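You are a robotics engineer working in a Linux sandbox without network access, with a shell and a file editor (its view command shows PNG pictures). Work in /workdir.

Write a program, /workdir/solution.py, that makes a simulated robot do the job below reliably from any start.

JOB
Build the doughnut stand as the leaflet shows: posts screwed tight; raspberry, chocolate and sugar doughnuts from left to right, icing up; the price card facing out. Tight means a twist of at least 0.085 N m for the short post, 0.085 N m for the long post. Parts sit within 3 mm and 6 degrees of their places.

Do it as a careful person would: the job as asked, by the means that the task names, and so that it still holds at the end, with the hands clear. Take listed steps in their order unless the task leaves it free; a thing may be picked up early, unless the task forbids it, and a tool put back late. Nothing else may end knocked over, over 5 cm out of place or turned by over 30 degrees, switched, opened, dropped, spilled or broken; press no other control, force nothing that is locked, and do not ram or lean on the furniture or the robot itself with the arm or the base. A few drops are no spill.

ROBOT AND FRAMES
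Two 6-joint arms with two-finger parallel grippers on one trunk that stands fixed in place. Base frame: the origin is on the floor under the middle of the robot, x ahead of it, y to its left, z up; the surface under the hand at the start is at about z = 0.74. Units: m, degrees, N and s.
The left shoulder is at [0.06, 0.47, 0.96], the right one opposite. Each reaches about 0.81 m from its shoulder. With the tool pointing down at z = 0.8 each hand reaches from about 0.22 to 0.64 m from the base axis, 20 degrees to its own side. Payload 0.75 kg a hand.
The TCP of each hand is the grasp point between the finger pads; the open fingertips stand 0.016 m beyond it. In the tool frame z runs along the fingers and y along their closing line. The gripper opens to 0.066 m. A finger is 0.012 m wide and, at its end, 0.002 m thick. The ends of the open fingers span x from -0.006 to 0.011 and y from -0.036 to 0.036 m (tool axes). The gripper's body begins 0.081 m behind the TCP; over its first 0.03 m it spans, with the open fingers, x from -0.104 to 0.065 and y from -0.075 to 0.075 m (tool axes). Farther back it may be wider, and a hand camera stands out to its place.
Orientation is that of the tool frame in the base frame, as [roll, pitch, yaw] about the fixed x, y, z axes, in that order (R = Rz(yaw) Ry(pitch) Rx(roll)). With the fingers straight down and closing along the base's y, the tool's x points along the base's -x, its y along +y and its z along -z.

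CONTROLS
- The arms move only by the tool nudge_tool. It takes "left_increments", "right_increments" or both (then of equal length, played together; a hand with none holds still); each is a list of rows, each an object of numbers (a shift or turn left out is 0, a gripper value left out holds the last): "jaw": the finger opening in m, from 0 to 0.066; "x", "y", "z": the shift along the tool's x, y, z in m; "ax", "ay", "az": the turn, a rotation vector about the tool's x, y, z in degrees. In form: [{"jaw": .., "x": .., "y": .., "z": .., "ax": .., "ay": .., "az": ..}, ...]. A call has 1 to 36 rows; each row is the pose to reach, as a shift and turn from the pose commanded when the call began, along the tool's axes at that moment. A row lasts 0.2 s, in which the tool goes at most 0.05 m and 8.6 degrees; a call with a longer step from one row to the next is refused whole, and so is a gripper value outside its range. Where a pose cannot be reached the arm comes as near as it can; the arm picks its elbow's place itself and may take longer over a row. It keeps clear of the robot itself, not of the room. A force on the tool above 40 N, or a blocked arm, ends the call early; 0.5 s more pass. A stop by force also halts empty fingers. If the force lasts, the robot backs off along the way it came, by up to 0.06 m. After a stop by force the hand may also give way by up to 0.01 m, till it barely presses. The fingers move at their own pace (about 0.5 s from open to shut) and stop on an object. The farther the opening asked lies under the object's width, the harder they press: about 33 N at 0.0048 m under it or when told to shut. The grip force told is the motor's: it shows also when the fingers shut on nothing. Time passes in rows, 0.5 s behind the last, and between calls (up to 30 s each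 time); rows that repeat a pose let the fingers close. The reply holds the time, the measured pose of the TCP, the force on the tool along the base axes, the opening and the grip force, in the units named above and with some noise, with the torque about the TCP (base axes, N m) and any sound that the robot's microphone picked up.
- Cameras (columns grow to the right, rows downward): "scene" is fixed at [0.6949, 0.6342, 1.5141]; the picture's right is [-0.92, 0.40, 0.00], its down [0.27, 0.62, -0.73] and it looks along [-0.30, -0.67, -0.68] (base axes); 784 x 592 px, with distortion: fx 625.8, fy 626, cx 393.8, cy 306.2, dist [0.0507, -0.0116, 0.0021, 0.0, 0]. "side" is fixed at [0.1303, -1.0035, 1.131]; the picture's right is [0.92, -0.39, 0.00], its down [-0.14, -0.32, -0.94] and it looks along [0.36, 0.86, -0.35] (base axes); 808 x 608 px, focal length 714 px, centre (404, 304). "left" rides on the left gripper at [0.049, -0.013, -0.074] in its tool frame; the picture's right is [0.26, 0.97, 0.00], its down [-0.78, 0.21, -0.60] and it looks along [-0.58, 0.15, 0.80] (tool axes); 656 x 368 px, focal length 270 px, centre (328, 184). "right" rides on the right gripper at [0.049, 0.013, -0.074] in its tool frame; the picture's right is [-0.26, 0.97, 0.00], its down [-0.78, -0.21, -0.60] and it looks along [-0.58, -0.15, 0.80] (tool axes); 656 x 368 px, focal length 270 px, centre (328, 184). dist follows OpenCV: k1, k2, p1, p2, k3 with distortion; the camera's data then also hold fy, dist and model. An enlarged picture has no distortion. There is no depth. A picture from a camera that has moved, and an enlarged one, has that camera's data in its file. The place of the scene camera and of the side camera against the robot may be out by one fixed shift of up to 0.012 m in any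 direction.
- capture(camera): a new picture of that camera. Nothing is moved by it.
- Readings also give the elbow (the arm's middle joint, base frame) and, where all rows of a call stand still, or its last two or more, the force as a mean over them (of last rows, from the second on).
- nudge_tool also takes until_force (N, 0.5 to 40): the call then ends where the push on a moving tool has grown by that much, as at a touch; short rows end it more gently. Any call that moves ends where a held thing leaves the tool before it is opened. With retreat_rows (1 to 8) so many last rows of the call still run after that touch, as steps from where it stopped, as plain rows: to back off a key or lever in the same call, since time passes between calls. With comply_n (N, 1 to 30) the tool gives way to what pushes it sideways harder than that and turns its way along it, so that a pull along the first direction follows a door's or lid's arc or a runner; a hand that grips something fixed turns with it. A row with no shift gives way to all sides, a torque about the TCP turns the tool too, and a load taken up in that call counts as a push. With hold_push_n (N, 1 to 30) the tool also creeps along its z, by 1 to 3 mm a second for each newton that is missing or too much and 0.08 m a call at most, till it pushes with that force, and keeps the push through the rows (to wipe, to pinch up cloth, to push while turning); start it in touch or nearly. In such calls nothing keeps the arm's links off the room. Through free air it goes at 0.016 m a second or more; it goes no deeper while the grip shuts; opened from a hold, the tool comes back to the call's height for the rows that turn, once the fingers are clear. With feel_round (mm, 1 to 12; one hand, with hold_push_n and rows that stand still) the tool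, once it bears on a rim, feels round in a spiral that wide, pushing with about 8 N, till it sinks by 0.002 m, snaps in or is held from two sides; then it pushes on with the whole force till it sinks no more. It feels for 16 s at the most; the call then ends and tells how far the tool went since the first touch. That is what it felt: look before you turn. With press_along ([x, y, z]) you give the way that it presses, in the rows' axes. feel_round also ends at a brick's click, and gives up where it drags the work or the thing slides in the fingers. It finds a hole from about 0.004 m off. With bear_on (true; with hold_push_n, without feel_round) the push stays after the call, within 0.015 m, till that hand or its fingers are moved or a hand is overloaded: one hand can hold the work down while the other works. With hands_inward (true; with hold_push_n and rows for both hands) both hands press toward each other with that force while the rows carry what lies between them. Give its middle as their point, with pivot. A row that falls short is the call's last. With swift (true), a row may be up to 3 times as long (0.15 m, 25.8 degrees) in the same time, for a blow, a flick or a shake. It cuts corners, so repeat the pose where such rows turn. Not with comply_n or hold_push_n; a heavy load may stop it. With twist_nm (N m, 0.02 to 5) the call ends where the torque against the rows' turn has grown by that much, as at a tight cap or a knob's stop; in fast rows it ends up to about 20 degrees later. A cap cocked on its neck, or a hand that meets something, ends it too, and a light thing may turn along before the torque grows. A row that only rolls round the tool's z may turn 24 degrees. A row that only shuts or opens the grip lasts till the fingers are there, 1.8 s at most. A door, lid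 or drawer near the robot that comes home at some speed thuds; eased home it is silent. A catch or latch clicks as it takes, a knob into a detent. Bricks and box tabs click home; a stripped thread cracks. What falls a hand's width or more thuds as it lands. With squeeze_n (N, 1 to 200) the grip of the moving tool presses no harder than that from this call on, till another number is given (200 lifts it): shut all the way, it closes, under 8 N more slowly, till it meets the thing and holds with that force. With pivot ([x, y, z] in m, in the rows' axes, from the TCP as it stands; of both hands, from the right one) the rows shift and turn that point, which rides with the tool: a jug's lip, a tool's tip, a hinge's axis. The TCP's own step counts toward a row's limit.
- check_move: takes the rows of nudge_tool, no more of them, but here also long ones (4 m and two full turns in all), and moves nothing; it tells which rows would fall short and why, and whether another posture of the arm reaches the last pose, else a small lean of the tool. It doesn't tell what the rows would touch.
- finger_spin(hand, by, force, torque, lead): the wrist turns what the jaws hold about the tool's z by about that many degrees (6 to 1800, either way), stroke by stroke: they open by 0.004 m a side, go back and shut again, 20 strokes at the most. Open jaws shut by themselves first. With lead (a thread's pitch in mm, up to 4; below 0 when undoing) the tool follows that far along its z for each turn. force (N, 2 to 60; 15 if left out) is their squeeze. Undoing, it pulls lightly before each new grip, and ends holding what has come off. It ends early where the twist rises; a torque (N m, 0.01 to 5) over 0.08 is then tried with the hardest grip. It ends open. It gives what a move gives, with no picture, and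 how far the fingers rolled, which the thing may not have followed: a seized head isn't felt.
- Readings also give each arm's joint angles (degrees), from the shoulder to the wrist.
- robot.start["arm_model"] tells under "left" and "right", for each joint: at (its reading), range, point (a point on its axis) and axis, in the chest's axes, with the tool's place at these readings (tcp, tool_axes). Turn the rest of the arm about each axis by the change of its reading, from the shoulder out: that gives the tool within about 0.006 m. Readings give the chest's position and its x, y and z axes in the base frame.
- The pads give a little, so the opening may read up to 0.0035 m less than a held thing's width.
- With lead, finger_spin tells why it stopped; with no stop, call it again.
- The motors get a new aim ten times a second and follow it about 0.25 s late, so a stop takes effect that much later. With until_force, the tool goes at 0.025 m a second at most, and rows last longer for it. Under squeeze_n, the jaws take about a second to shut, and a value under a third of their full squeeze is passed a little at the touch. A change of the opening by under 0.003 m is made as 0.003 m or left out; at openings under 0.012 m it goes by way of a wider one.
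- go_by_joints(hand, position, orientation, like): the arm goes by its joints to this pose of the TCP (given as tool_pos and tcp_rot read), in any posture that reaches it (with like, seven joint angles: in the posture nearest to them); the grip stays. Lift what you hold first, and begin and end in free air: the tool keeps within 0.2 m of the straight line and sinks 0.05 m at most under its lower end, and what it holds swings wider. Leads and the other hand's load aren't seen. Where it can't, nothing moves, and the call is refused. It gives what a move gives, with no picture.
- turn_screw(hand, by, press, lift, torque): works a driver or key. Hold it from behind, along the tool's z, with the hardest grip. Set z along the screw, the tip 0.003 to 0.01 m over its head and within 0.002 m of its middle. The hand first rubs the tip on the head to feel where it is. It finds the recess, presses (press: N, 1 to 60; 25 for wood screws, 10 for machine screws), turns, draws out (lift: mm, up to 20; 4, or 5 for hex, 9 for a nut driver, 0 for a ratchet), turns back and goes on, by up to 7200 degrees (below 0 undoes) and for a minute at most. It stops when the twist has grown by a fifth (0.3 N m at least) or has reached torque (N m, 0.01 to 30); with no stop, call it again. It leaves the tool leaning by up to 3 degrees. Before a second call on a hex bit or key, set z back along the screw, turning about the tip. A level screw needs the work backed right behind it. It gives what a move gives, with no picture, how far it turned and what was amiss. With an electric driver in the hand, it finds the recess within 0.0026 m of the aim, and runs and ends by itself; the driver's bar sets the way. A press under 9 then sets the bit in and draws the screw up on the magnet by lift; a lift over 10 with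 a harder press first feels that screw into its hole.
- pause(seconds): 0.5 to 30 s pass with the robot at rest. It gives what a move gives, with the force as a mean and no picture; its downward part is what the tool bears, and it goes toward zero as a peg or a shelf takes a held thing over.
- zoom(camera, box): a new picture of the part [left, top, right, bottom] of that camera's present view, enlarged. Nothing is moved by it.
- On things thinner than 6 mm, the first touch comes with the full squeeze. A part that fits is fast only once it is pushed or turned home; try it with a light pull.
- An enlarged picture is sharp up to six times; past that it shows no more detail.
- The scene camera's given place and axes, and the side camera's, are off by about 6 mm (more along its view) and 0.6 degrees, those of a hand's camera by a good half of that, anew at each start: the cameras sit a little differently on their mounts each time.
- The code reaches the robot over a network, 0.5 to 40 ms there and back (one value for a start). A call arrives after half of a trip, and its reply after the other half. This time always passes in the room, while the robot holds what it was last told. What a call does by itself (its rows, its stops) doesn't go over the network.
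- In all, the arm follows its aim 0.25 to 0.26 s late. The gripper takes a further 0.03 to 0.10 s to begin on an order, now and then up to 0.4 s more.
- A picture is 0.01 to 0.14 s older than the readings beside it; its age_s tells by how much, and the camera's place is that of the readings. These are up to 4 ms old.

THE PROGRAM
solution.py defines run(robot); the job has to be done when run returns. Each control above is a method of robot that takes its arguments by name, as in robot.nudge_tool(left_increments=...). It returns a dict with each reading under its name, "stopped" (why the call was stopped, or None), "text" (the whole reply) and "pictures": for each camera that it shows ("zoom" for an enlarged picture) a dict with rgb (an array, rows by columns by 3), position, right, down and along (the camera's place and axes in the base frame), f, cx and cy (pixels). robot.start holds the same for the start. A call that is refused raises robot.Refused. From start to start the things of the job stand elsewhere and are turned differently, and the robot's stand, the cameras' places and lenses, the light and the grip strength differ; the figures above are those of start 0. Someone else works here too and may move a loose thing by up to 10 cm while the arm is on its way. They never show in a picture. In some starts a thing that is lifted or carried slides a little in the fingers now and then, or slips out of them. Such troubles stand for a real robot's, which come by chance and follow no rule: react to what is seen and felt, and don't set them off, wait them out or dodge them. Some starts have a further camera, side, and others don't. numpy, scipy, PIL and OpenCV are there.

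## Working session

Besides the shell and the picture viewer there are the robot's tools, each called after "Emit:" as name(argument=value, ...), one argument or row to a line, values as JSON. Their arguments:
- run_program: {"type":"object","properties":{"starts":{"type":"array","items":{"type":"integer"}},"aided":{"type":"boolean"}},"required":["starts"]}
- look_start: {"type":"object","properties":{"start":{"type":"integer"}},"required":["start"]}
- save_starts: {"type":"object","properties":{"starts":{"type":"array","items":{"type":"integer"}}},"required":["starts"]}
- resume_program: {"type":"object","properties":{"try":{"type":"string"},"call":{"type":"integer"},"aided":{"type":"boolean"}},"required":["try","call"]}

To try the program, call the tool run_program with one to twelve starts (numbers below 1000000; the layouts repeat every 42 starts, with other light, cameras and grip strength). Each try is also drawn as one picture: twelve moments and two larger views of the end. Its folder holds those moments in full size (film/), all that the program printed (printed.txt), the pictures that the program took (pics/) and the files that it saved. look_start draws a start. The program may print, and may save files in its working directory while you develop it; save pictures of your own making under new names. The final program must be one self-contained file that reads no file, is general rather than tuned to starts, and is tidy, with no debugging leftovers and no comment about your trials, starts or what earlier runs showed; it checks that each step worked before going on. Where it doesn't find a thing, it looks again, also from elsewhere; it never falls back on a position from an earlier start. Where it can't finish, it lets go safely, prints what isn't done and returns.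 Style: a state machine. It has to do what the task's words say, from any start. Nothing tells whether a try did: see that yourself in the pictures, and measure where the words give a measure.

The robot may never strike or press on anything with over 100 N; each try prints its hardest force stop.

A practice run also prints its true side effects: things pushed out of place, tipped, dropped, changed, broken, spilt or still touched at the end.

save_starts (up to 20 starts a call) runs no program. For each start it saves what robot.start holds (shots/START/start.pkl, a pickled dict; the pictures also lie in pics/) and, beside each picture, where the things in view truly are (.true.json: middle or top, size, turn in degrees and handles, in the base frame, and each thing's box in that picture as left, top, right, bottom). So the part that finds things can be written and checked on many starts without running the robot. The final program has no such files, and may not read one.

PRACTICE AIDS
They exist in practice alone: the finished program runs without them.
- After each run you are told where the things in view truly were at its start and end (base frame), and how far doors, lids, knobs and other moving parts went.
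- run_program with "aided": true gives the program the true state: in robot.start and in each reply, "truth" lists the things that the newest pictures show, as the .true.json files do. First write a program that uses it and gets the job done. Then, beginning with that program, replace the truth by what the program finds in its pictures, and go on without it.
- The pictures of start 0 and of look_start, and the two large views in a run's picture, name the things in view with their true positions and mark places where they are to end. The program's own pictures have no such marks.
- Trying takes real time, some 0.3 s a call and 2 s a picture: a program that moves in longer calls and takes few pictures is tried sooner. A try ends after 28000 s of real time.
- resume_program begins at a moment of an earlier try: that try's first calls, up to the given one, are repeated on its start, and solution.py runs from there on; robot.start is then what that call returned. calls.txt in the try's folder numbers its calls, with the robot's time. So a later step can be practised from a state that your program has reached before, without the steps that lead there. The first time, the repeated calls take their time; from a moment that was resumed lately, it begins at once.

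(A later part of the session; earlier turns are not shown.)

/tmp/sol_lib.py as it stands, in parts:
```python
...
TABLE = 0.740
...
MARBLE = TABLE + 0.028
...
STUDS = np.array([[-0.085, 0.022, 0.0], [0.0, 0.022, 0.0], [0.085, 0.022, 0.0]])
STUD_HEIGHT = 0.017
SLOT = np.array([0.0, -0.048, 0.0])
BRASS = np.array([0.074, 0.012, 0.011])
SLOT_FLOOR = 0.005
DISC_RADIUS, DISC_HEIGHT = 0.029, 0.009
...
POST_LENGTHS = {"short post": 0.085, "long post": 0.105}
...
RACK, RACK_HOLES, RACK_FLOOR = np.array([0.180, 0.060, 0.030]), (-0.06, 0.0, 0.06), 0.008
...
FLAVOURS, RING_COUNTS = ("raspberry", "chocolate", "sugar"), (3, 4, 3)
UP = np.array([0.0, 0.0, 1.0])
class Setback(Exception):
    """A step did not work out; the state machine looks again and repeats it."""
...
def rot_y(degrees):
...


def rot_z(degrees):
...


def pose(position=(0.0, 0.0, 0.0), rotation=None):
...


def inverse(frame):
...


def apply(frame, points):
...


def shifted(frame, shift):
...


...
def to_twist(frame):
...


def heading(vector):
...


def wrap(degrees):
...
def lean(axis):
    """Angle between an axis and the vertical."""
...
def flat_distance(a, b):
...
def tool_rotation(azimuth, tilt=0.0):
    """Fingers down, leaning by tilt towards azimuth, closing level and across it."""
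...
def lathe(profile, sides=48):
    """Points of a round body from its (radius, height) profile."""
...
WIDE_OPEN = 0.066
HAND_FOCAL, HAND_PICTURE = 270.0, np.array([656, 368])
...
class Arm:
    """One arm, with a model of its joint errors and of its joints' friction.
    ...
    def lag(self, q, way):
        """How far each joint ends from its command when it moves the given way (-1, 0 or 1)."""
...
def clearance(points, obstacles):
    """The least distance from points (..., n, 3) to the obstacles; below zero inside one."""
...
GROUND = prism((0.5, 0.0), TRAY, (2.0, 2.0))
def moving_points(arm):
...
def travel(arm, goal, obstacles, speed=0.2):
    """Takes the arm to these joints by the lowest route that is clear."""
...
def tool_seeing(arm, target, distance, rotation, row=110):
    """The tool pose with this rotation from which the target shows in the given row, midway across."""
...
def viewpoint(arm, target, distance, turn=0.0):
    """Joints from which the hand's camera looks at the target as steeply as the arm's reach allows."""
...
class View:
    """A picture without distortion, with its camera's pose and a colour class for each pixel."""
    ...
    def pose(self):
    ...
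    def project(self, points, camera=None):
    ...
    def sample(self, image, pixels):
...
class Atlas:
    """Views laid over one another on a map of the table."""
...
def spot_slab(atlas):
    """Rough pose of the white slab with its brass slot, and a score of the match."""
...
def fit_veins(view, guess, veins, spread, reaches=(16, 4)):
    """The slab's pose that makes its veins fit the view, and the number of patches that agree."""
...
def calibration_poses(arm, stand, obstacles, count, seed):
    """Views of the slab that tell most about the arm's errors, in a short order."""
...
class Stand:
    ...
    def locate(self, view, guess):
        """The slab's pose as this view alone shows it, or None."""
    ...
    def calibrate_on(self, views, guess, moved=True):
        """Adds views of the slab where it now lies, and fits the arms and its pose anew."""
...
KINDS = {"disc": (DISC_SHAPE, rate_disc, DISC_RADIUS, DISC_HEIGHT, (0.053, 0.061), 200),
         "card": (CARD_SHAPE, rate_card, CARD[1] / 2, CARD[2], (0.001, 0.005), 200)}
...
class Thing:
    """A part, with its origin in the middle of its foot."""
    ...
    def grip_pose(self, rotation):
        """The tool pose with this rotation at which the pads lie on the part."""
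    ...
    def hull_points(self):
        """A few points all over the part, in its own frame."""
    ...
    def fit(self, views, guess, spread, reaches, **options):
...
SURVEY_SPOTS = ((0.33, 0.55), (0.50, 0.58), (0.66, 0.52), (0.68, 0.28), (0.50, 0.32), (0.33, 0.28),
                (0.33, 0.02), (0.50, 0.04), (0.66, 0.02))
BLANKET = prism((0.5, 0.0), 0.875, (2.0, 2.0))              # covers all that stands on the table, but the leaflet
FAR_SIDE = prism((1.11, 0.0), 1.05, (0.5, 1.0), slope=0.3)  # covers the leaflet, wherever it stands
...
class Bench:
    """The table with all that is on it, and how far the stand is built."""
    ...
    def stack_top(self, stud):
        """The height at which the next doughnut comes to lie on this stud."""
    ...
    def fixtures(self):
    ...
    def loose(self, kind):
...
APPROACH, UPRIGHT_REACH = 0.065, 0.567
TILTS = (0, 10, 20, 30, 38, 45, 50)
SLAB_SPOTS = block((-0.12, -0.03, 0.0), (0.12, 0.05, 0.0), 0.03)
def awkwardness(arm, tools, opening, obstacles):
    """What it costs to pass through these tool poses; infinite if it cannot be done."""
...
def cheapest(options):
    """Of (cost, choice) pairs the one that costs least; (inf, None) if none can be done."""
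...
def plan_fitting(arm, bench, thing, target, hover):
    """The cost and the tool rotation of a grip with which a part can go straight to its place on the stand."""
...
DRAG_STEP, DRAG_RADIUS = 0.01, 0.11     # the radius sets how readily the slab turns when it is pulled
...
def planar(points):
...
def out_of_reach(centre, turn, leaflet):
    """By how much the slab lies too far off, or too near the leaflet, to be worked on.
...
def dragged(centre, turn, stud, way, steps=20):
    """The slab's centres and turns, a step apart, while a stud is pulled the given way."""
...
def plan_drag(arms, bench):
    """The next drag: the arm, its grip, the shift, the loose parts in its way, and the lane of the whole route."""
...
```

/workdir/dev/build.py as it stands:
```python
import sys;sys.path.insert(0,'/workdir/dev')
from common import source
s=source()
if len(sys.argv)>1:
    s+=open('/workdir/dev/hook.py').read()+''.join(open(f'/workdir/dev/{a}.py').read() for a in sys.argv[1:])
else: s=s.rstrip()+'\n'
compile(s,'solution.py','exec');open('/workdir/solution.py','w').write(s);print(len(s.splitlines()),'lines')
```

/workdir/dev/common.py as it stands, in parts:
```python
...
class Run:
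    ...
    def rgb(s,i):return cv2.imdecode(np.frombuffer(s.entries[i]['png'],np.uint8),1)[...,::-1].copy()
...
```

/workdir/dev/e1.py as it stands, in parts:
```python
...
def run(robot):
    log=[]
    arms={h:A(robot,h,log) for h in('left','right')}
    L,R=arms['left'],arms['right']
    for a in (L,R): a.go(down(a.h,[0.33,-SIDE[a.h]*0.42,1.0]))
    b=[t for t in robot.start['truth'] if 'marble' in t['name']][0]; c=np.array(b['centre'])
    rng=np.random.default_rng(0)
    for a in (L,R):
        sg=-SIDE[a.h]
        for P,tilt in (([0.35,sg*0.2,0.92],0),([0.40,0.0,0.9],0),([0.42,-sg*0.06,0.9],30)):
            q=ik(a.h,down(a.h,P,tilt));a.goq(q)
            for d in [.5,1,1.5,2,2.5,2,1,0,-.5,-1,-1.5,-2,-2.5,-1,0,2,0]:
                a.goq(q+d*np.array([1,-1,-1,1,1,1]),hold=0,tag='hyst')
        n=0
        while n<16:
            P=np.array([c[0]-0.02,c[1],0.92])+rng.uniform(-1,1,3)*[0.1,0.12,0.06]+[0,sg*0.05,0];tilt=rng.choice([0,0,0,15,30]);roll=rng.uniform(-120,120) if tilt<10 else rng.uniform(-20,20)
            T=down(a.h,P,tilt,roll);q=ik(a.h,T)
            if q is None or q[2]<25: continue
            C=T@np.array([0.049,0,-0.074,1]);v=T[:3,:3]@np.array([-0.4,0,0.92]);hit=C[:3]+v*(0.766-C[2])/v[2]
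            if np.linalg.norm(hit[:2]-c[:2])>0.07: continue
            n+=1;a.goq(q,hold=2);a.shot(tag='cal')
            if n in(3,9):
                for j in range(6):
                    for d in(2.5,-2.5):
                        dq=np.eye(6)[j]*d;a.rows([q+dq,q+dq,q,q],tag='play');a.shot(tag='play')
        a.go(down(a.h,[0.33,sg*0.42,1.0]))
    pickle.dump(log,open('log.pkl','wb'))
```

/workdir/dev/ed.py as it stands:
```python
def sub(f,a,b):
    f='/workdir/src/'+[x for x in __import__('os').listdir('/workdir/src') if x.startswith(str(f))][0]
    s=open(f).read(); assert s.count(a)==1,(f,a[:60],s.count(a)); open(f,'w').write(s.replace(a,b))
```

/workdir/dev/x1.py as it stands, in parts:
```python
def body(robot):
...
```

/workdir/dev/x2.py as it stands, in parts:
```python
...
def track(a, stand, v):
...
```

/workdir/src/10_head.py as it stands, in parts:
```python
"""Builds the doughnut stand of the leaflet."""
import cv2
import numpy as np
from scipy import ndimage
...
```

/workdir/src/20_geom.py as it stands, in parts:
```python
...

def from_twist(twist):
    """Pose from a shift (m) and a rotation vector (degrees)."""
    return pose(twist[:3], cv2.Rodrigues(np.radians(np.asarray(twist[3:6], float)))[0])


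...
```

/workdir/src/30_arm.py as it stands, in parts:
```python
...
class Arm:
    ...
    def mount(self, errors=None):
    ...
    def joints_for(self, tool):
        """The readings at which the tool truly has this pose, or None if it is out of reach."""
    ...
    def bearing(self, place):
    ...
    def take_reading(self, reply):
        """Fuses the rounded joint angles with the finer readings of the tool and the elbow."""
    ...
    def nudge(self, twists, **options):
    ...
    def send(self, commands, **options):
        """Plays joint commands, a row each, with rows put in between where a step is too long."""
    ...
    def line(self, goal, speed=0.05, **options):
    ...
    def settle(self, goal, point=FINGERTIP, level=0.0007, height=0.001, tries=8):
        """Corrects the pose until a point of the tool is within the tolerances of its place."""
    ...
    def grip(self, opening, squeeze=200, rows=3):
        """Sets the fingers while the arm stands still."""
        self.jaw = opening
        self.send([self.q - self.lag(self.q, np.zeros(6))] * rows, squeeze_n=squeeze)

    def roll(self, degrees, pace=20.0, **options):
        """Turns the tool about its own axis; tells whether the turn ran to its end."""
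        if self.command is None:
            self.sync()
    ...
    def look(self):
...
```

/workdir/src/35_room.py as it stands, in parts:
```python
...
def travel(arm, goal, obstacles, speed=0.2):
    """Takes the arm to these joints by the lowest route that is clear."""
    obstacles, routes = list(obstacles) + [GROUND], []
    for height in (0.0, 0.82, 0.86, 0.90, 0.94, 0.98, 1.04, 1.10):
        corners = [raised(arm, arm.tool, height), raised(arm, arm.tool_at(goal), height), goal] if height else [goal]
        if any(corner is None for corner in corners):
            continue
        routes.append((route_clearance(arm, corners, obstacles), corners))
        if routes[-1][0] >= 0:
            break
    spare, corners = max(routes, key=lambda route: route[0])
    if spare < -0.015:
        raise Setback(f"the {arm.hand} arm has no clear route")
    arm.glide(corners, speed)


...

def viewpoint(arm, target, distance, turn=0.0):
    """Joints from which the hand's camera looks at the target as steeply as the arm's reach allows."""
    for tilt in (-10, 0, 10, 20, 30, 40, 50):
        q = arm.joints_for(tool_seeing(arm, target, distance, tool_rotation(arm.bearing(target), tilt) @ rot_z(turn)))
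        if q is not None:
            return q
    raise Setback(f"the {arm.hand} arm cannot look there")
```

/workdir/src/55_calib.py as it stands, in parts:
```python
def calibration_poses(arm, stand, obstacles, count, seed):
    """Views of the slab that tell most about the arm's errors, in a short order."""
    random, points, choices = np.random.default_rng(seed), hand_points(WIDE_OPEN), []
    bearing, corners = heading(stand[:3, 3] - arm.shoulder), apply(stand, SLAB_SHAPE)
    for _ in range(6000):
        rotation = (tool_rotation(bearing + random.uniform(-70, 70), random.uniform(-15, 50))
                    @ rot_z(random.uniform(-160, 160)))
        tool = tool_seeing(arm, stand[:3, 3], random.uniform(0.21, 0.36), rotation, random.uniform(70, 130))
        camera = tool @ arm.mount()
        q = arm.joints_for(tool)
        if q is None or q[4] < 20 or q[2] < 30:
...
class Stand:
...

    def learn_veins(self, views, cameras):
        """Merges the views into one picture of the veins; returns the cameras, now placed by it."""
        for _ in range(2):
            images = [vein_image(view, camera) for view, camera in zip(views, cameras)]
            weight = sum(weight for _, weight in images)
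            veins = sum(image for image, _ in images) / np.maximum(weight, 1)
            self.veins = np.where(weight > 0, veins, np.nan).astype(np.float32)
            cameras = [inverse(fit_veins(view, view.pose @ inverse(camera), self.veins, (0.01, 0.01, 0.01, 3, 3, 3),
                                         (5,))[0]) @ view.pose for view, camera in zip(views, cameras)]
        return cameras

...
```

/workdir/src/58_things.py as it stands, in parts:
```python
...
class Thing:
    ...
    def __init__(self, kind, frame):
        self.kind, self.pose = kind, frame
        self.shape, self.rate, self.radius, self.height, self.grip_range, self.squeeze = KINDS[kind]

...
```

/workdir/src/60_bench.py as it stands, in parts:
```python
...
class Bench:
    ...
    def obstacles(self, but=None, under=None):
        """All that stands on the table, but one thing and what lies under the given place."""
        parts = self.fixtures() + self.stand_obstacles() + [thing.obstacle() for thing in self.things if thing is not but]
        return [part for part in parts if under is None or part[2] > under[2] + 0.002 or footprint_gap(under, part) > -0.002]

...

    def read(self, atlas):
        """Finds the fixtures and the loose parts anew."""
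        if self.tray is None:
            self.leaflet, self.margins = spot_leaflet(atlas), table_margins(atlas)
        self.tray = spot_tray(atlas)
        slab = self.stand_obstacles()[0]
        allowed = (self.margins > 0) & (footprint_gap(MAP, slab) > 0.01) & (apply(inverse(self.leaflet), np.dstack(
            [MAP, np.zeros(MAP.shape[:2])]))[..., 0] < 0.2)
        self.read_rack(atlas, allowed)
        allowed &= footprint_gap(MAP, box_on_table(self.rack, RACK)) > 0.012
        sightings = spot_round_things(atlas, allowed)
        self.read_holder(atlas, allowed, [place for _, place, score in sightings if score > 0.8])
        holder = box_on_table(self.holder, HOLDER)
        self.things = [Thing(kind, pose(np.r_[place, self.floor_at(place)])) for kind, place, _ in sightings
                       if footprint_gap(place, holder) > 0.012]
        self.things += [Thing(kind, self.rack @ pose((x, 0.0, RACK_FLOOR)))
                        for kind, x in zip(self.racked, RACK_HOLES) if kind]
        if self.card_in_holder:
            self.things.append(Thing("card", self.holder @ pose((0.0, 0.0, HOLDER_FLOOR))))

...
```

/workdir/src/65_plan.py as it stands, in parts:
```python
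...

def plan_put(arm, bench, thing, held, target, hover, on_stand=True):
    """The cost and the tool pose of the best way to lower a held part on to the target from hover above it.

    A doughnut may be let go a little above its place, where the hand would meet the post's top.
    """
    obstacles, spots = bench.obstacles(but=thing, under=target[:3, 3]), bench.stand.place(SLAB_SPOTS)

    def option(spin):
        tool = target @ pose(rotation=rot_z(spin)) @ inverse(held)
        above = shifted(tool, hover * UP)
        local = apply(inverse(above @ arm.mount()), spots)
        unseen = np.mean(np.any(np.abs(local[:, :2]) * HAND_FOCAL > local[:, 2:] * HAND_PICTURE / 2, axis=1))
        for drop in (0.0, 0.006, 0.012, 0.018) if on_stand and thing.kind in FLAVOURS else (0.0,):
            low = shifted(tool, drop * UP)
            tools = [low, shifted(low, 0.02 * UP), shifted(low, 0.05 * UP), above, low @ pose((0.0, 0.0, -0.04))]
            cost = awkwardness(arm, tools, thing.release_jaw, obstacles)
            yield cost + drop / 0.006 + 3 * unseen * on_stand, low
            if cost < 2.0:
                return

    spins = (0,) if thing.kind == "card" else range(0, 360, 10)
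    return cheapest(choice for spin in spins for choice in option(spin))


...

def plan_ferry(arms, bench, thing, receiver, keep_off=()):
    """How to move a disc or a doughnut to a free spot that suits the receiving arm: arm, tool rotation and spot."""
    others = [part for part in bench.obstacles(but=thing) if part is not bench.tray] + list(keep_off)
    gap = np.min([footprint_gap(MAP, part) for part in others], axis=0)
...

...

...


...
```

```bash
cd /workdir/dev && python3 - <<'E'
from ed import sub
sub(10,'''import cv2
''','''from enum import Enum, auto

import cv2
''')
sub(20,'''def from_twist(twist):''','''def levelled(frame, height):
    return pose(np.r_[frame[:2, 3], height], rot_z(heading(frame[:3, 0])))


def from_twist(twist):''')
sub(30,'''        self.jaw = opening
        self.send([self.q - self.lag(self.q, np.zeros(6))] * rows, squeeze_n=squeeze)
''','''        self.jaw = opening
        if self.command is None:
            self.nudge(np.zeros((rows, 6)), squeeze_n=squeeze)
        else:
            self.send([self.q - self.lag(self.q, np.zeros(6))] * rows, squeeze_n=squeeze)
''')
sub(35,'''def viewpoint(arm, target, distance, turn=0.0):
    """Joints from which the hand's camera looks at the target as steeply as the arm's reach allows."""
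    for tilt in (-10, 0, 10, 20, 30, 40, 50):
        q = arm.joints_for(tool_seeing(arm, target, distance, tool_rotation(arm.bearing(target), tilt) @ rot_z(turn)))
        if q is not None:
            return q
    raise Setback(f"the {arm.hand} arm cannot look there")
''','''def viewpoint(arm, target, distance, obstacles, turn=0.0, least_tilt=-10):
    """Joints from which the hand's camera looks at the target as steeply as it can; None if it cannot."""
    for tilt in range(least_tilt, 51, 10):
        tool = tool_seeing(arm, target, distance, tool_rotation(arm.bearing(target), tilt) @ rot_z(turn))
        q = arm.joints_for(tool)
        if q is not None and q[4] > 12 and clearance(apply(tool, moving_points(arm)), obstacles) > 0.02:
            return q
    return None
''')
sub(35,'''    obstacles, routes = list(obstacles) + [GROUND], []
''','''    if goal is None:
        raise Setback(f"a pose is out of the {arm.hand} arm's reach")
    obstacles, routes = list(obstacles) + [GROUND], []
''')
sub(55,'''    def learn_veins(self''','''    def track(self, view):
        """The slab's pose as it shows from here, which takes out what is left of the arm's errors."""
        found, agreeing = fit_veins(view, self.pose, self.veins, (0.004, 0.004, 0.001, 0.01, 0.01, 0.4))
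        if agreeing < 8:
            raise Setback("the base is not where it was")
        return found

    def learn_veins(self''')
sub(60,'''        parts = self.fixtures() +''','''        if self.holder is None:
            return [BLANKET, FAR_SIDE]
        parts = self.fixtures() +''')
open('/workdir/src/70_skills.py','w').write('''# ---------------------------------------------------------------- looking, taking and putting
HOVER = 0.035
PECKS = 0.001 * np.array([(0, 0), (0, 0), (0, 1.2), (0, -1.2), (1.2, 0), (-1.2, 0), (0, 2.4), (0, -2.4), (2.4, 0), (-2.4, 0)])
THREAD_START = DISC_HEIGHT + 0.004      # a post's foot over the marble when its thread begins to bite
TIGHT = 0.088                           # N m


class Fitter:
    """The two arms at the bench, and the moves that the job is made of."""

    def __init__(self, robot):
        self.arms = [Arm(robot, "left"), Arm(robot, "right")]
        self.bench = Bench(self.arms)
        self.stand = self.bench.stand
        self.arm = self.arms[0]     # the arm at work; the other one is parked
        self.thing = None           # the part in its hand
        self.held = None            # that part's pose in the tool frame

    # ---- getting about
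    def nearest_arm(self, place):
        return min(self.arms, key=lambda arm: flat_distance(arm.shoulder, place))

    def park(self, arm):
        place = np.r_[arm.shoulder[:2] + (0.20, -0.10 * arm.side), 1.05]
        goal = arm.joints_for(pose(place, tool_rotation(-20 * arm.side)))
        if np.abs(goal - arm.q).max() > 6:
            travel(arm, goal, self.bench.obstacles() + [BLANKET], 0.22)

    def use(self, arm):
        for other in self.arms:
            if other is not arm:
                self.park(other)
        self.arm = arm

    def go(self, tool):
        travel(self.arm, self.arm.joints_for(tool), self.bench.obstacles())

    def look_at(self, target, distance, cover=(), **how):
        """A list with the view of the target from this far off, or an empty one if the arm cannot get there."""
        obstacles = self.bench.obstacles() + list(cover)
        goal = viewpoint(self.arm, np.asarray(target), distance, obstacles, **how)
        if goal is None:
            return []
        travel(self.arm, goal, obstacles)
        return [self.arm.look()]

    # ---- finding things
    def survey(self, shift):
        """Looks the whole table over with both hands, calibrating them the first time."""
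        views = []
        for arm in self.arms:
            self.use(arm)
            for x, y in SURVEY_SPOTS:
                views += self.look_at((x + shift[0], -arm.side * y + shift[1], TABLE), 0.38, [BLANKET])
            if arm not in self.stand.tips:
                views += self.calibrate(views)
        atlas = Atlas(views)
        if self.bench.holder is not None:
            self.find_base(self.stand.pose, atlas)
        self.bench.read(atlas)

    def calibrate(self, views):
        first = self.stand.pose is None
        guess, score = spot_slab(Atlas(views)) if first else (self.stand.pose, 1.0)
        if score < 0.3:
            raise Setback("the base is not in sight")
        obstacles, views = self.bench.obstacles(), []
        for q in calibration_poses(self.arm, guess, obstacles, 8):
            travel(self.arm, q, obstacles)
            views.append(self.arm.look())
        self.stand.calibrate_on(views, guess, moved=first)
        return views

    def find_base(self, guess, atlas=None):
        """Measures the base's pose anew, from several sides if need be."""
        if atlas is not None:
            spotted, score = spot_slab(atlas)
            guess = spotted if score > 0.3 else guess
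        for distance, turn in ((0.28, 0), (0.34, 70), (0.34, -70), (0.40, 0)):
            for view in self.look_at(guess[:3, 3], distance, [BLANKET], turn=turn):
                found = self.stand.locate(view, guess)
                if found is not None:
                    self.stand.pose = levelled(found, MARBLE)
                    return
        raise Setback("the base is not in sight")

    def measure(self, thing, views, rough):
        """Fits a part to the views; gives how far from its last known place it lies."""
        if thing.is_round:
            spread, keep = (0.01, 0.01, 0.0015, 1.0, 1.0, 0.01), None
        elif thing.kind == "card":
            spread, keep = (0.01, 0.01, 0.001, 3.0, 0.5, 6.0), lambda points: points[:, 2] > 0.014
        else:
            spread, keep = (0.006, 0.006, 0.0015, 2.0, 2.0, 0.01), lambda points: points[:, 2] > 0.03
        found, support = thing.fit(views, thing.pose, spread, (0.012, 0.005, 0.002, 0.0015)[0 if rough else 1:], keep=keep)
        if support < 0.45:
            raise Setback(f"a {thing.kind} is not where it was")
        moved, thing.pose = flat_distance(found[:3, 3], thing.place), found
        return moved

    def measure_held(self, view):
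        """Looks how the part lies in the fingers."""
        if self.thing.kind == "card":
            spread = (0.002, 0.0002, 0.001, 0.3, 2.0, 0.3)
        else:
            spread = (0.003, 0.003, 0.002) + ((2.0, 2.0) if self.thing.is_round else (3.0, 3.0)) + (0.01,)
        found, support = self.thing.fit([view], self.held, spread, (0.005, 0.002, 0.001), frame=lambda _: self.arm.mount())
        if support > 0.5:
            self.hold(self.thing, found)

    # ---- taking and letting go
    def hold(self, thing, held):
        self.thing, self.held = thing, held
        self.arm.load = None if thing is None else apply(held, thing.hull_points())

    def is_gripping(self, thing):
        return thing.grip_range[0] < self.arm.opening < thing.grip_range[1]

    def pick(self, arm, thing, rotation):
        """Takes a part and lifts it; False if it lay elsewhere than thought, so that the grip needs a new plan."""
        self.use(arm)
        arm.jaw, views, known = thing.open_jaw, [], thing.pose
        if not thing.is_round:
            facing = heading(thing.pose[:3, 1]) if thing.kind == "card" else arm.bearing(thing.place)
            for aside in (0, 50) if thing.kind == "card" else (50,):
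                views += self.look_at(apply(thing.pose, 0.7 * thing.height * UP), 0.17, least_tilt=10,
                                      turn=wrap(arm.bearing(thing.place) - facing + aside))
        self.go(thing.grip_pose(rotation) @ pose((0.0, 0.0, -APPROACH)))
        views.append(arm.look())
        if self.measure(thing, views, rough=True) > 0.008:
            return False
        if thing.kind == "card":
            rotation = rot_z(heading(thing.pose[:3, 0]) - heading(known[:3, 0])) @ rotation
        arm.line(thing.grip_pose(rotation) @ pose((0.0, 0.0, -0.028)))
        self.measure(thing, views[:-1] + [arm.look()], rough=False)
        grip = thing.grip_pose(rotation)
        arm.line(grip @ pose((0.0, 0.0, -0.008)), 0.03)
        arm.line(grip, 0.01)
        arm.settle(grip, level=0.001, tries=3)
        arm.grip(0.0, thing.squeeze, rows=9 if thing.kind in FLAVOURS else 5)
        if not self.is_gripping(thing):
            raise Setback(f"the fingers missed the {thing.kind}")
        held = inverse(arm.tool) @ thing.pose
        held[1, 3] = 0.0
        self.hold(thing, held)
        self.bench.take(thing)
        arm.line(shifted(arm.tool, (0.025 if thing.is_round else 0.038) * UP), 0.03)
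        self.check_hold()
        if thing.is_round:
            self.measure_held(arm.look())
        return True

    def check_hold(self):
        if not self.is_gripping(self.thing):
            raise Setback(f"the {self.thing.kind} slipped out of the fingers")

    def let_go(self):
        """Opens the fingers and draws the hand back."""
        self.arm.grip(self.thing.release_jaw, self.thing.squeeze, rows=4)
        self.hold(None, None)
        self.arm.line(self.arm.tool @ pose((0.0, 0.0, -0.04)))

    def lower(self, entry, depth, point=None, step=0.0015):
        """Lowers the hand from above the entry pose till it is depth under it or held up; gives how far under it got."""
        arm, point = self.arm, self.held[:3, 3] if point is None else point
        arm.line(shifted(entry, 0.008 * UP), 0.03)
        arm.line(shifted(entry, 0.002 * UP), 0.01)
        arm.settle(shifted(entry, 0.002 * UP), point, level=0.0005)
        return self.press(entry, 0.0005, depth, point, step)

    def press(self, entry, start, depth, point, step):
        for aim in np.r_[np.arange(start, depth, step), depth]:
            self.arm.line(shifted(entry, -aim * UP), 0.012, learn=False)
            sunk = apply(entry, point)[2] - apply(self.arm.tool, point)[2]
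            if aim - sunk > 0.0033:
                break
        self.check_hold()
        return sunk

    def play(self, tool, point):
        """How far a point of the held part follows when the hand is moved to and fro along its closing line."""
        places = []
        for side in (1, -1, 0):
            self.arm.line(tool @ pose((0.0, 0.003 * side, 0.0)), 0.012, learn=False)
            places.append(apply(self.arm.tool, point))
        return abs((places[0] - places[1]) @ tool[:3, 1])

    # ---- moving things on the table
    def set_down(self, spot):
        cost, tool = plan_put(self.arm, self.bench, self.thing, self.held, spot, HOVER, on_stand=False)
        if tool is None:
            raise Setback(f"there is no room to set the {self.thing.kind} down")
        self.go(shifted(tool, HOVER * UP))
        self.check_hold()
        self.arm.line(shifted(tool, 0.008 * UP), 0.03)
        self.press(tool, -0.003, 0.0, self.held[:3, 3], 0.003)
        self.thing.pose = levelled(self.arm.tool @ self.held, spot[2, 3])
        self.bench.things.append(self.thing)
        self.let_go()

    def ferry(self, thing, arm, rotation, spot):
        """Moves a disc or a doughnut to a spot, having seen that the spot is bare."""
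        self.use(arm)
        around = apply(spot, lathe([(radius, 0.005) for radius in (0.01, 0.02, 0.03)], 12))
        for view in self.look_at(spot[:3, 3], 0.25):
            if flat_distance(spot[:3, 3], thing.place) > 0.08 and view.sample(view.ground, view.project(around[None])).mean() < 0.6:
                raise Setback("a spot that seemed free is taken")
        if self.pick(arm, thing, rotation):
            thing.moves += 1
            self.set_down(spot)

    def drag(self, arm, grip, shift):
        """Pulls the base along the table by one of its studs."""
        self.use(arm)
        arm.jaw, before = 0.03, self.stand.pose
        self.go(shifted(grip, 0.05 * UP))
        grip = self.stand.track(arm.look()) @ inverse(before) @ grip
        arm.line(shifted(grip, 0.008 * UP), 0.03)
        arm.line(grip, 0.01)
        arm.settle(grip, tries=3)
        arm.grip(0.0, rows=5)
        lead, steps = 0.005 * shift / np.linalg.norm(shift), int(np.ceil(np.linalg.norm(shift) / DRAG_STEP))
        for part in np.r_[np.arange(1, steps + 1) / steps, 1.0]:
            if arm.opening < 0.001:
                break
            goal = shifted(grip, part * shift)
            arm.line(shifted(goal, lead), 0.03, learn=False)
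            lead = np.clip(lead + 0.6 * (goal[:3, 3] - arm.tool[:3, 3]), -0.018, 0.018)
        arm.grip(0.0, rows=2)
        made = arm.tool[:3, 3] - grip[:3, 3]
        arm.grip(0.03)
        arm.line(shifted(arm.tool, 0.04 * UP))
        stud = min(STUDS, key=lambda stud: flat_distance(apply(before, stud), grip[:3, 3]))
        centres, turns = dragged(planar(before[:3, 3]), planar(before[:3, 0]), planar(stud), planar(made) / DRAG_STEP / 20)
        self.stand.pose = pose((centres[-1].real, centres[-1].imag, MARBLE), rot_z(np.angle(turns[-1], deg=True)))
        self.find_base(self.stand.pose)

    # ---- fitting the parts
    def hover_over(self, local, hover):
        """Brings the held part over its place on the stand and looks; gives the part's pose there, as now seen."""
        cost, tool = plan_put(self.arm, self.bench, self.thing, self.held, self.stand.pose @ pose(local), hover)
        if tool is None:
            raise Setback(f"there is no room to fit the {self.thing.kind}")
        seat = inverse(self.stand.pose) @ tool @ self.held
        self.go(shifted(tool, (hover + local[2] - seat[2, 3]) * UP))
        self.check_hold()
        view = self.arm.look()
        seat = self.stand.track(view) @ seat
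        self.measure_held(view)
        return seat

    def fit_disc(self, stud):
        for peck in PECKS:
            seat = self.hover_over(STUDS[stud], STUD_HEIGHT + 0.02)
            entry = shifted(seat, np.r_[peck, STUD_HEIGHT]) @ inverse(self.held)
            if self.lower(entry, 0.0065) > 0.004 and self.press(entry, 0.009, STUD_HEIGHT, self.held[:3, 3], 0.003) > 0.013:
                self.bench.built[stud].append("disc")
                self.let_go()
                return
            self.arm.line(shifted(entry, 0.01 * UP), 0.02, learn=False)
        raise Setback("the disc does not go on to its stud")

    def stand_post(self, stud):
        """Sets a post on its stud, where the thread begins."""
        for peck in PECKS:
            seat = self.hover_over(STUDS[stud] + THREAD_START * UP, 0.024)
            entry = shifted(seat, np.r_[peck, STUD_HEIGHT - THREAD_START]) @ inverse(self.held)
            sunk = self.lower(entry, 0.008)
            if sunk > 0.0015 and self.play(shifted(entry, (0.001 - sunk) * UP), self.held[:3, 3]) < 0.0035:
                self.arm.line(shifted(entry, -(sunk + 0.001) * UP), 0.012, learn=False)
                self.bench.built[stud].append(self.thing.kind)
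                self.let_go()
                return
            self.arm.line(shifted(entry, 0.01 * UP), 0.02, learn=False)
        raise Setback("the post does not go on to its stud")

    def take_post(self, place):
        """Opens the fingers, turns the wrist all the way back, and grips the post afresh."""
        arm = self.arm
        arm.grip(0.03, rows=2)
        arm.roll(-150 - arm.side * arm.q[5])
        grip = pose(place, tool_rotation(heading(-arm.tool[:3, 0])))
        arm.settle(grip, level=0.001, height=0.0015, tries=3)
        arm.grip(0.0, 30, rows=5)
        if not 0.011 < arm.opening < 0.016:
            raise Setback("the fingers missed the post on its stud")
        return grip

    def tighten(self, stud):
        """Screws a post down, and tests that it then holds the twist that is asked for."""
        post = Thing(POSTS[stud], self.stand.pose @ pose(STUDS[stud] + THREAD_START * UP))
        self.use(self.nearest_arm(post.place))
        arm = self.arm
        arm.jaw = post.open_jaw
        obstacles = self.bench.obstacles()
        grips = [post.grip_pose(tool_rotation(arm.bearing(post.place) + turn)) for turn in range(-140, 141, 20)]
        above = cheapest((awkwardness(arm, [tool], arm.jaw, obstacles) + 6 * unseen_marble(arm, tool, self.stand), tool)
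                         for tool in (shifted(grip, 0.03 * UP) for grip in grips))[1]
        if above is None:
            raise Setback("no hand can stand upright over the post")
        self.go(above)
        view = arm.look()
        post.pose = self.stand.track(view) @ pose(STUDS[stud] + THREAD_START * UP)
        place = post.grip_pose(above[:3, :3])[:3, 3] - 0.005 * UP
        self.measure(post, [view], rough=True)
        arm.line(pose(place, above[:3, :3]), 0.03)
        for stroke in range(10):
            grip = self.take_post(place - 0.0008 * min(stroke, 5) * UP)
            arm.line(shifted(grip, -0.0015 * UP), 0.012, learn=False)
            if arm.roll(300, twist_nm=0.1):
                continue
            self.take_post(grip[:3, 3])
            arm.roll(40, pace=5)
            self.take_post(grip[:3, 3])
            self.bench.tight[stud] = not arm.roll(24, pace=1.5, twist_nm=TIGHT)
            if self.bench.tight[stud]:
                break
        arm.grip(post.open_jaw)
        arm.line(pose(place + 0.035 * UP, arm.tool[:3, :3]))
        if not self.bench.tight[stud]:
            raise Setback("the post does not come tight")

    def ring_seat(self, stud):
        """Where on the stand the next doughnut is to lie, and how far over that it clears the post."""
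        height = self.bench.stack_top(stud) - MARBLE
        return STUDS[stud] + height * UP, DISC_HEIGHT + POST_LENGTHS[POSTS[stud]] - height

    def thread_ring(self, stud):
        local, over = self.ring_seat(stud)
        seat = self.hover_over(local, over + 0.015)
        tool = pose(seat[:3, 3] - self.arm.tool[:3, :3] @ self.held[:3, 3], self.arm.tool[:3, :3])
        entry = shifted(tool, (MARBLE + local[2] + over + 0.004 - seat[2, 3]) * UP)
        self.arm.line(entry, 0.02)
        self.arm.settle(entry, self.held[:3, 3], level=0.001, height=0.002, tries=3)
        self.arm.line(shifted(tool, 0.006 * UP), 0.035)
        self.arm.line(shifted(tool, 0.0015 * UP), 0.012, learn=False)
        self.check_hold()
        self.bench.built[stud].append(self.thing.kind)
        self.let_go()
        self.arm.look()

    def insert_card(self):
        """Puts one corner into the slot first, slides it to the slot's end, and then lets the card down level."""
        arm, mouth = self.arm, BRASS[2] - SLOT_FLOOR
        for aside in 0.001 * np.array([0, 0, 0.8, -0.8, 1.6, -1.6, 0.4, -0.4, 2.4, -2.4]):
            seat = self.hover_over(SLOT + SLOT_FLOOR * UP, 0.028)
            end = np.sign((seat[:3, 3] - arm.shoulder) @ seat[:3, 0]) * -1
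            corner = np.array([end * CARD[0] / 2, 0.0, 0.0])

            def tool(inward, height, slant):
                card = seat @ pose(corner + (-end * inward, aside, height), rot_y(end * slant)) @ pose(-corner)
                return card @ inverse(self.held)

            point, entry = apply(self.held, corner), tool(0.0025, mouth, 7.0)
            sunk = self.lower(entry, 0.005, point)
            if sunk > 0.0025:
                arm.line(tool(-0.0012, 0.002, 7.0), 0.01, learn=False)
                for slant in (4.0, 2.0, 0.0):
                    arm.line(tool(-0.0012, 0.002, slant), 0.01, learn=False)
                sunk = self.press(tool(0.0, mouth, 0.0), mouth - 0.001, mouth + 0.001, self.held[:3, 3], 0.002)
                if sunk > mouth - 0.002 and self.play(tool(0.0, mouth - sunk + 0.001, 0.0), self.held[:3, 3]) < 0.004:
                    arm.line(tool(0.0, mouth - sunk - 0.0005, 0.0), 0.01, learn=False)
                    self.bench.card_in_slot = True
                    self.let_go()
                    return
            arm.line(shifted(arm.tool, 0.015 * UP), 0.02, learn=False)
        raise Setback("the card does not go into its slot")


''')
open('/workdir/src/80_machine.py','w').write('''# ---------------------------------------------------------------- the state machine
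class State(Enum):
    SURVEY = auto()
    PLACE_BASE = auto()
    DISCS = auto()
    POSTS = auto()
    DOUGHNUTS = auto()
    CARD = auto()
    INSPECT = auto()
    RECOVER = auto()
    DONE = auto()


MOST_STEPS, MOST_SETBACKS = 150, 4
SURVEY_SHIFTS = ((0.0, 0.0), (0.04, 0.05), (-0.04, -0.05), (0.04, -0.05), (-0.04, 0.05))


class Job:
    """Each state does one step of the leaflet and gives the state that follows."""

    def __init__(self, robot):
        self.robot, self.fitter = robot, Fitter(robot)
        self.bench, self.stand = self.fitter.bench, self.fitter.stand
        self.surveys = 0
        self.states = {State.SURVEY: self.survey, State.PLACE_BASE: self.place_base, State.DISCS: self.discs,
                       State.POSTS: self.posts, State.DOUGHNUTS: self.doughnuts, State.CARD: self.card,
                       State.INSPECT: self.inspect, State.RECOVER: self.recover}

    def work(self):
        state, setbacks = State.SURVEY, 0
        for _ in range(MOST_STEPS):
            try:
                state = self.states[state]()
            except (Setback, self.robot.Refused) as setback:
                print(f"Setback in {state.name}: {setback}")
                state, setbacks = State.RECOVER, setbacks + 1
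            if state is State.DONE or setbacks > MOST_SETBACKS:
                break
        self.finish()

    def next_step(self):
        built = self.bench.built
        if not any(built) and out_of_reach(planar(self.stand.pose[:3, 3]), planar(self.stand.pose[:3, 0]), self.bench.leaflet) > 0:
            return State.PLACE_BASE
        if not all(built):
            return State.DISCS
        if not all(self.bench.tight):
            return State.POSTS
        if any(self.bench.rings_wanted(stud) for stud in range(3)):
            return State.DOUGHNUTS
        return State.INSPECT if self.bench.card_in_slot else State.CARD

    def fetch(self, kind, local, hover):
        """Works towards having a part in the hand that can fit it; tells whether that is now so."""
        fitter, bench = self.fitter, self.bench
        if fitter.thing is not None:
            return True
        things, target = bench.loose(kind), self.stand.pose @ pose(local)
        if not things:
            raise Setback(f"no {kind} is in sight")
        cost, choice = cheapest((cost, (arm, thing, rotation)) for arm in fitter.arms for thing in things
                                for cost, rotation in [plan_fitting(arm, bench, thing, target, hover)])
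        receiver = fitter.nearest_arm(target[:3, 3])
        if things[0].is_round and cost > best_fitting(receiver, bench, things[0], target, hover) + 4.0:
            ferry = cheapest((cost, (thing, *plan)) for thing in things if choice is None or thing.moves < 1
                             for cost, plan in [plan_ferry(fitter.arms, bench, thing, receiver)] if plan)[1]
            if ferry is not None and (choice is None or choice[1].moves < 1):
                fitter.ferry(*ferry)
                return False
        if choice is None:
            raise Setback(f"no {kind} can be brought to the stand")
        return fitter.pick(*choice)

    def survey(self):
        self.surveys += 1
        self.fitter.survey(SURVEY_SHIFTS[(self.surveys - 1) % len(SURVEY_SHIFTS)])
        return self.next_step()

    def place_base(self):
        arm, grip, shift, in_the_way, lane = plan_drag(self.fitter.arms, self.bench)
        if not in_the_way:
            self.fitter.drag(arm, grip, shift)
            return self.next_step()
        thing = in_the_way[0]
        plan = plan_ferry(self.fitter.arms, self.bench, thing, self.fitter.nearest_arm(lane[-1]), lane)[1]
        if plan is None:
            raise Setback(f"a {thing.kind} cannot be taken out of the base's way")
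        self.fitter.ferry(thing, *plan)
        return self.next_step()

    def discs(self):
        stud = self.bench.built.index([])
        if self.fetch("disc", STUDS[stud], STUD_HEIGHT + 0.02):
            self.fitter.fit_disc(stud)
        return self.next_step()

    def posts(self):
        stud = next(stud for stud in (1, 0, 2) if not self.bench.tight[stud])
        if len(self.bench.built[stud]) > 1:
            self.fitter.tighten(stud)
        elif self.fetch(POSTS[stud], STUDS[stud] + THREAD_START * UP, 0.024):
            self.fitter.stand_post(stud)
        return self.next_step()

    def doughnuts(self):
        stud = next(stud for stud in range(3) if self.bench.rings_wanted(stud))
        local, over = self.fitter.ring_seat(stud)
        if self.fetch(FLAVOURS[stud], local, over + 0.015):
            self.fitter.thread_ring(stud)
        return self.next_step()

    def card(self):
        if self.fetch("card", SLOT + SLOT_FLOOR * UP, 0.028):
            self.fitter.insert_card()
        return self.next_step()

    def inspect(self):
        fitter = self.fitter
        fitter.use(fitter.arms[0])
        for turn in (0, 60, -60):
            fitter.look_at(self.stand.place((0.0, 0.0, 0.04)), 0.28, turn=turn, least_tilt=20)
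        return State.DONE

    def recover(self):
        fitter, arm = self.fitter, self.fitter.arm
        arm.take_reading(self.robot.pause(seconds=1.0))
        if fitter.thing is not None and fitter.is_gripping(fitter.thing):
            arm.line(shifted(arm.tool, 0.03 * UP), 0.03, learn=False)
            fitter.find_base(self.stand.pose)
            return self.next_step()
        fitter.hold(None, None)
        arm.grip(max(arm.jaw, arm.opening + 0.012 if arm.opening < 0.05 else WIDE_OPEN))
        arm.line(arm.tool @ pose((0.0, 0.0, -0.04)), 0.03, learn=False)
        return State.SURVEY

    def finish(self):
        for arm in self.fitter.arms:
            self.fitter.park(arm)


def run(robot):
    Job(robot).work()
''')
sub(55,"def calibration_poses(arm, stand, obstacles, count, seed):","def calibration_poses(arm, stand, obstacles, count):")
sub(55,"np.random.default_rng(seed)","np.random.default_rng(0)")
sub(58,"        self.kind, self.pose = kind, frame\n","        self.kind, self.pose, self.moves = kind, frame, 0\n")
sub(60,'''    def read(self, atlas):''','''    def rings_wanted(self, stud):
        return RING_COUNTS[stud] - self.built[stud].count(FLAVOURS[stud])

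    def take(self, thing):
        """Notes that a part has left its place."""
        self.things.remove(thing)
        if thing.kind == "card":
            self.card_in_holder = False
        elif thing.kind in POSTS:
            self.racked[int(np.argmin([flat_distance(apply(self.rack, (x, 0.0, 0.0)), thing.place) for x in RACK_HOLES]))] = None

    def read(self, atlas):''')
sub(65,'''def plan_put(arm''','''def unseen_marble(arm, tool, stand):
    """The share of the marble that the hand's camera misses from this tool pose."""
    local = apply(inverse(tool @ arm.mount()), stand.place(SLAB_SPOTS))
    return np.mean(np.any(np.abs(local[:, :2]) * HAND_FOCAL > local[:, 2:] * HAND_PICTURE / 2, axis=1))


def plan_put(arm''')
sub(65,'''    obstacles, spots = bench.obstacles(but=thing, under=target[:3, 3]), bench.stand.place(SLAB_SPOTS)
''','''    obstacles = bench.obstacles(but=thing, under=target[:3, 3])
''')
sub(65,'''        local = apply(inverse(above @ arm.mount()), spots)
        unseen = np.mean(np.any(np.abs(local[:, :2]) * HAND_FOCAL > local[:, 2:] * HAND_PICTURE / 2, axis=1))
''','''        unseen = unseen_marble(arm, above, bench.stand) if on_stand else 0.0
''')
sub(65,"3 * unseen * on_stand","3 * unseen")
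sub(65,'''def plan_ferry(arms''','''def best_fitting(arm, bench, thing, target, hover):
    """What fitting a round part would cost if it lay handy for this arm."""
    return min(tilt / 12 + plan_put(arm, bench, thing, inverse(thing.grip_pose(tool_rotation(0, tilt))) @ thing.pose,
                                    target, hover)[0] for tilt in TILTS[:3])


def plan_ferry(arms''')
E
cat > hook.py <<'E'


# ================= dev hook
import pickle, time, traceback, sys
np.set_printoptions(precision=1, suppress=True, linewidth=250)
LOG, TAG, TRACE, NOW = [], [""], [], dict(t=0.0, n=0, truth=None)


class Logged:
    def __init__(self, robot):
        self._r, self.start, self.Refused = robot, robot.start, robot.Refused

    def __getattr__(self, name):
        def call(**kw):
            reply = getattr(self._r, name)(**kw)
            NOW["n"] += 1
            NOW["t"] = reply.get("t", NOW["t"])
            slim = {k: v for k, v in reply.items() if k not in ("pictures", "truth", "text")}
            if reply.get("truth"): NOW["truth"] = reply["truth"]
            if reply.get("sound"): say("SOUND", reply["sound"])
            if reply.get("stopped") and "torque grew" not in reply["stopped"]: say("STOP", reply["stopped"][:110])
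            LOG.append(dict(kind="call", n=NOW["n"], name=name, kw=kw, reply=slim, truth=reply.get("truth")))
            return reply
        return call


def nviews(): return sum(e["kind"] == "view" for e in LOG)
def say(*a): TRACE.append(f"{NOW['t']:.0f}s c{NOW['n']} v{nviews() - 1} " + " ".join(str(x) for x in a))
def mm(T): return to_twist(T) * [1e3, 1e3, 1e3, 1, 1, 1]
def note(**kw): LOG.append(dict(kind="note", view=nviews() - 1, **kw))
_view_init = View.__init__


def _logged_view(self, picture, arm=None):
    tint = arm.table_tint if arm else None
    _view_init(self, picture, arm)
    self.index = nviews()
    LOG.append(dict(kind="view", index=self.index, meta={k: v for k, v in picture.items() if k != "rgb"}, tag=TAG[0], tint=tint,
                    png=cv2.imencode(".png", self.rgb[..., ::-1])[1].tobytes(),
                    hand=arm and arm.hand, q=arm and arm.q.copy(), opening=arm and arm.opening, errors=arm and arm.errors.copy()))


View.__init__ = _logged_view


def wrap_call(owner, name, before=None, after=None, tag=False):
    if owner is not None and not hasattr(owner, name): return
    f = globals()[name] if owner is None else getattr(owner, name)
    def g(*a, **k):
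        old = TAG[0]
        if tag: TAG[0] = name
        try:
            if before: before(*a, **k)
            r = f(*a, **k)
            if after: after(r, *a, **k)
            return r
        finally: TAG[0] = old
    if owner is None: globals()[name] = g
    else: setattr(owner, name, g)


def _fit(r, t, views, guess, spread, reaches, **k):
    say("   fit", t.kind, "held" if k.get("frame") else "", mm(inverse(guess) @ r[0]), "s%.2f" % r[1])
    note(what="fit", thing=t.kind, views=[v.index for v in views], guess=guess, found=r[0], support=r[1], held=bool(k.get("frame")), tag=TAG[0], spread=spread, reaches=reaches)
def _veins(r, view, guess, *a, **k):
    if TAG[0] != "calibrate": say("   veins", r[1], mm(inverse(guess) @ r[0])[[0, 1, 2, 5]]); note(what="veins", guess=guess, found=r[0], n=r[1])
def _bench(r, b, atlas):
    say("bench", {k: len(b.loose(k)) for k in KINDS}, b.racked, "base", b.stand.pose[:2, 3] * 1e3, round(heading(b.stand.pose[:3, 0])))
    note(what="bench", views=[v.index for v in atlas.views], **state_of(b))
def state_of(b):
    d = {k: v for k, v in vars(b).items() if k not in ("stand", "things")}
    return pickle.loads(pickle.dumps(dict(d, pose=b.stand.pose, veins=b.stand.veins, things=[(t.kind, t.pose) for t in b.things])))
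wrap_call(Thing, "fit", after=_fit)
wrap_call(None, "fit_veins", after=_veins)
wrap_call(Bench, "read", after=_bench)
wrap_call(Stand, "calibrate_on", after=lambda r, s, *a, **k: say("calibrated %.2f" % r, len(s.sightings)))
wrap_call(Fitter, "pick", tag=True, before=lambda f, a, t, r: say("pick", a.hand, t.kind, t.place * 1e3, "tilt %.0f az %.0f" % (lean(r[:, 2]), heading(-r[:, 0]))),
          after=lambda r, f, a, t, rot: say("   picked", r, a.opening, a.reply[a.hand + "_grip_force"]))
wrap_call(Fitter, "press", after=lambda r, f, e, s, d, p, st: say("   press %.1f of %.1f" % (r * 1e3, d * 1e3), (apply(f.arm.tool, p) - apply(e, p))[:2] * 1e3))
wrap_call(Fitter, "play", after=lambda r, *a: say("   play %.1f" % (r * 1e3)))
wrap_call(Arm, "roll", after=lambda r, a, d, pace=20, **k: d > 0 and say("   roll %.0f" % d, r, "q5 %.0f" % a.q[5], a.tool[:3, 3] * 1e3, a.reply[a.hand + "_grip_force"], a.reply[a.hand + "_torque"][2]))
wrap_call(Fitter, "drag", tag=True, before=lambda f, a, g, s: say("drag", a.hand, s * 1e3, "tilt %.0f" % lean(g[:3, 2])), after=lambda r, f, *a: say("   base", f.stand.pose[:2, 3] * 1e3, round(heading(f.stand.pose[:3, 0]))))
wrap_call(Fitter, "set_down", tag=True, before=lambda f, s: say("set_down", s[:3, 3] * 1e3))
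for _n in ("fit_disc", "stand_post", "tighten", "thread_ring", "insert_card", "survey", "calibrate", "find_base", "ferry", "right_post", "turn_over", "inspect"):
    wrap_call(Fitter, _n, tag=True, before=lambda f, *a, _n=_n, **k: say(_n, *[x for x in a if isinstance(x, int)]))
wrap_call(Job, "inspect", tag=True)
_print = print
def print(*a):
    _print(f"{NOW['t']:.0f}s", *a); say("PRINT", *a)
    if sys.exc_info()[2]: say("   at", " < ".join(f.name for f in traceback.extract_tb(sys.exc_info()[2])[::-1] if f.name not in ("g", "call")))


def dev_main(body):
    def run(robot):
        try:
            body(Logged(robot))
        except Exception:
            print(traceback.format_exc(limit=-3))
        _print("calls", NOW["n"], "t", NOW["t"], "views", nviews(), "cpu", round(time.process_time()))
        pickle.dump(LOG, open("log.pkl", "wb")); open("trace.txt", "w").write("\n".join(TRACE) + "\n")
    return run


def full(robot):
    job = Job(robot)
    try: job.work()
    finally: note(what="end", **state_of(job.bench))


run = dev_main(full)
E
echo "" > none.py; cd .. && python3 dev/build.py none
```

```text
2109 lines
```

Emit:
run_program(
  starts=[1],
)

```text
start 1: the program ran to its end; ended at 1242 s after 855 calls; force stops 0; side effects: none; picture: runs/021_start1/film.png
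truly, at the start (base frame, m): marble stand base middle [0.503, 0.043, 0.762], turned 23.0 degrees; price card middle [0.327, 0.292, 0.775], turned -88.0 degrees; slate disc middle [0.625, 0.501, 0.744], turned 104.0 degrees; mini raspberry doughnut middle [0.463, -0.232, 0.756], turned 83.0 degrees; mini raspberry doughnut middle [0.631, -0.254, 0.756], turned 150.0 degrees; mini raspberry doughnut middle [0.316, -0.388, 0.75], turned -130.0 degrees; slate disc middle [0.452, 0.312, 0.744], turned -10.0 degrees; mini chocolate doughnut middle [0.36, -0.23, 0.756], turned 58.0 degrees; mini chocolate doughnut middle [0.593, -0.148, 0.756], turned 17.0 degrees; mini chocolate doughnut middle [0.536, -0.327, 0.756], turned 58.0 degrees; mini chocolate doughnut middle [0.474, -0.148, 0.756], turned 125.0 degrees; slate disc middle [0.491, 0.494, 0.744], turned 158.0 degrees; mini sugar doughnut middle [0.426, -0.363, 0.755], turned -155.0 degrees; mini sugar doughnut middle [0.747, -0.386, 0.75], turned -167.0 degrees; mini sugar doughnut middle [0.547, -0.243, 0.756], turned -34.0 degrees; short post middle [0.632, 0.339, 0.79], turned -99.0 degrees
truly, at the end (base frame, m): marble stand base middle [0.453, 0.105, 0.762], turned 36.0 degrees; price card middle [0.327, 0.292, 0.775], turned -88.0 degrees; slate disc middle [0.508, 0.173, 0.772], turned 0.0 degrees; mini raspberry doughnut middle [0.463, -0.232, 0.756], turned 83.0 degrees; mini raspberry doughnut middle [0.631, -0.254, 0.756], turned 150.0 degrees; mini raspberry doughnut middle [0.316, -0.388, 0.75], turned -130.0 degrees; slate disc middle [0.44, 0.123, 0.772], turned -53.0 degrees; mini chocolate doughnut middle [0.36, -0.23, 0.756], turned 58.0 degrees; mini chocolate doughnut middle [0.593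, -0.148, 0.756], turned 17.0 degrees; mini chocolate doughnut middle [0.536, -0.327, 0.756], turned 58.0 degrees; mini chocolate doughnut middle [0.474, -0.148, 0.756], turned 125.0 degrees; slate disc middle [0.371, 0.073, 0.772], turned 104.0 degrees; mini sugar doughnut middle [0.426, -0.363, 0.755], turned -155.0 degrees; mini sugar doughnut middle [0.747, -0.386, 0.75], turned -167.0 degrees; mini sugar doughnut middle [0.547, -0.243, 0.756], turned -34.0 degrees; short post middle [0.371, 0.073, 0.819], turned -136.0 degrees
438s Setback in POSTS: the post does not go on to its stud
720s Setback in POSTS: the post does not come tight
1035s Setback in POSTS: the post does not come tight
1138s Setback in POSTS: the fingers missed the post on its stud
1236s Setback in POSTS: the fingers missed the post on its stud
calls 855 t 1242.2 views 138 cpu 46
```

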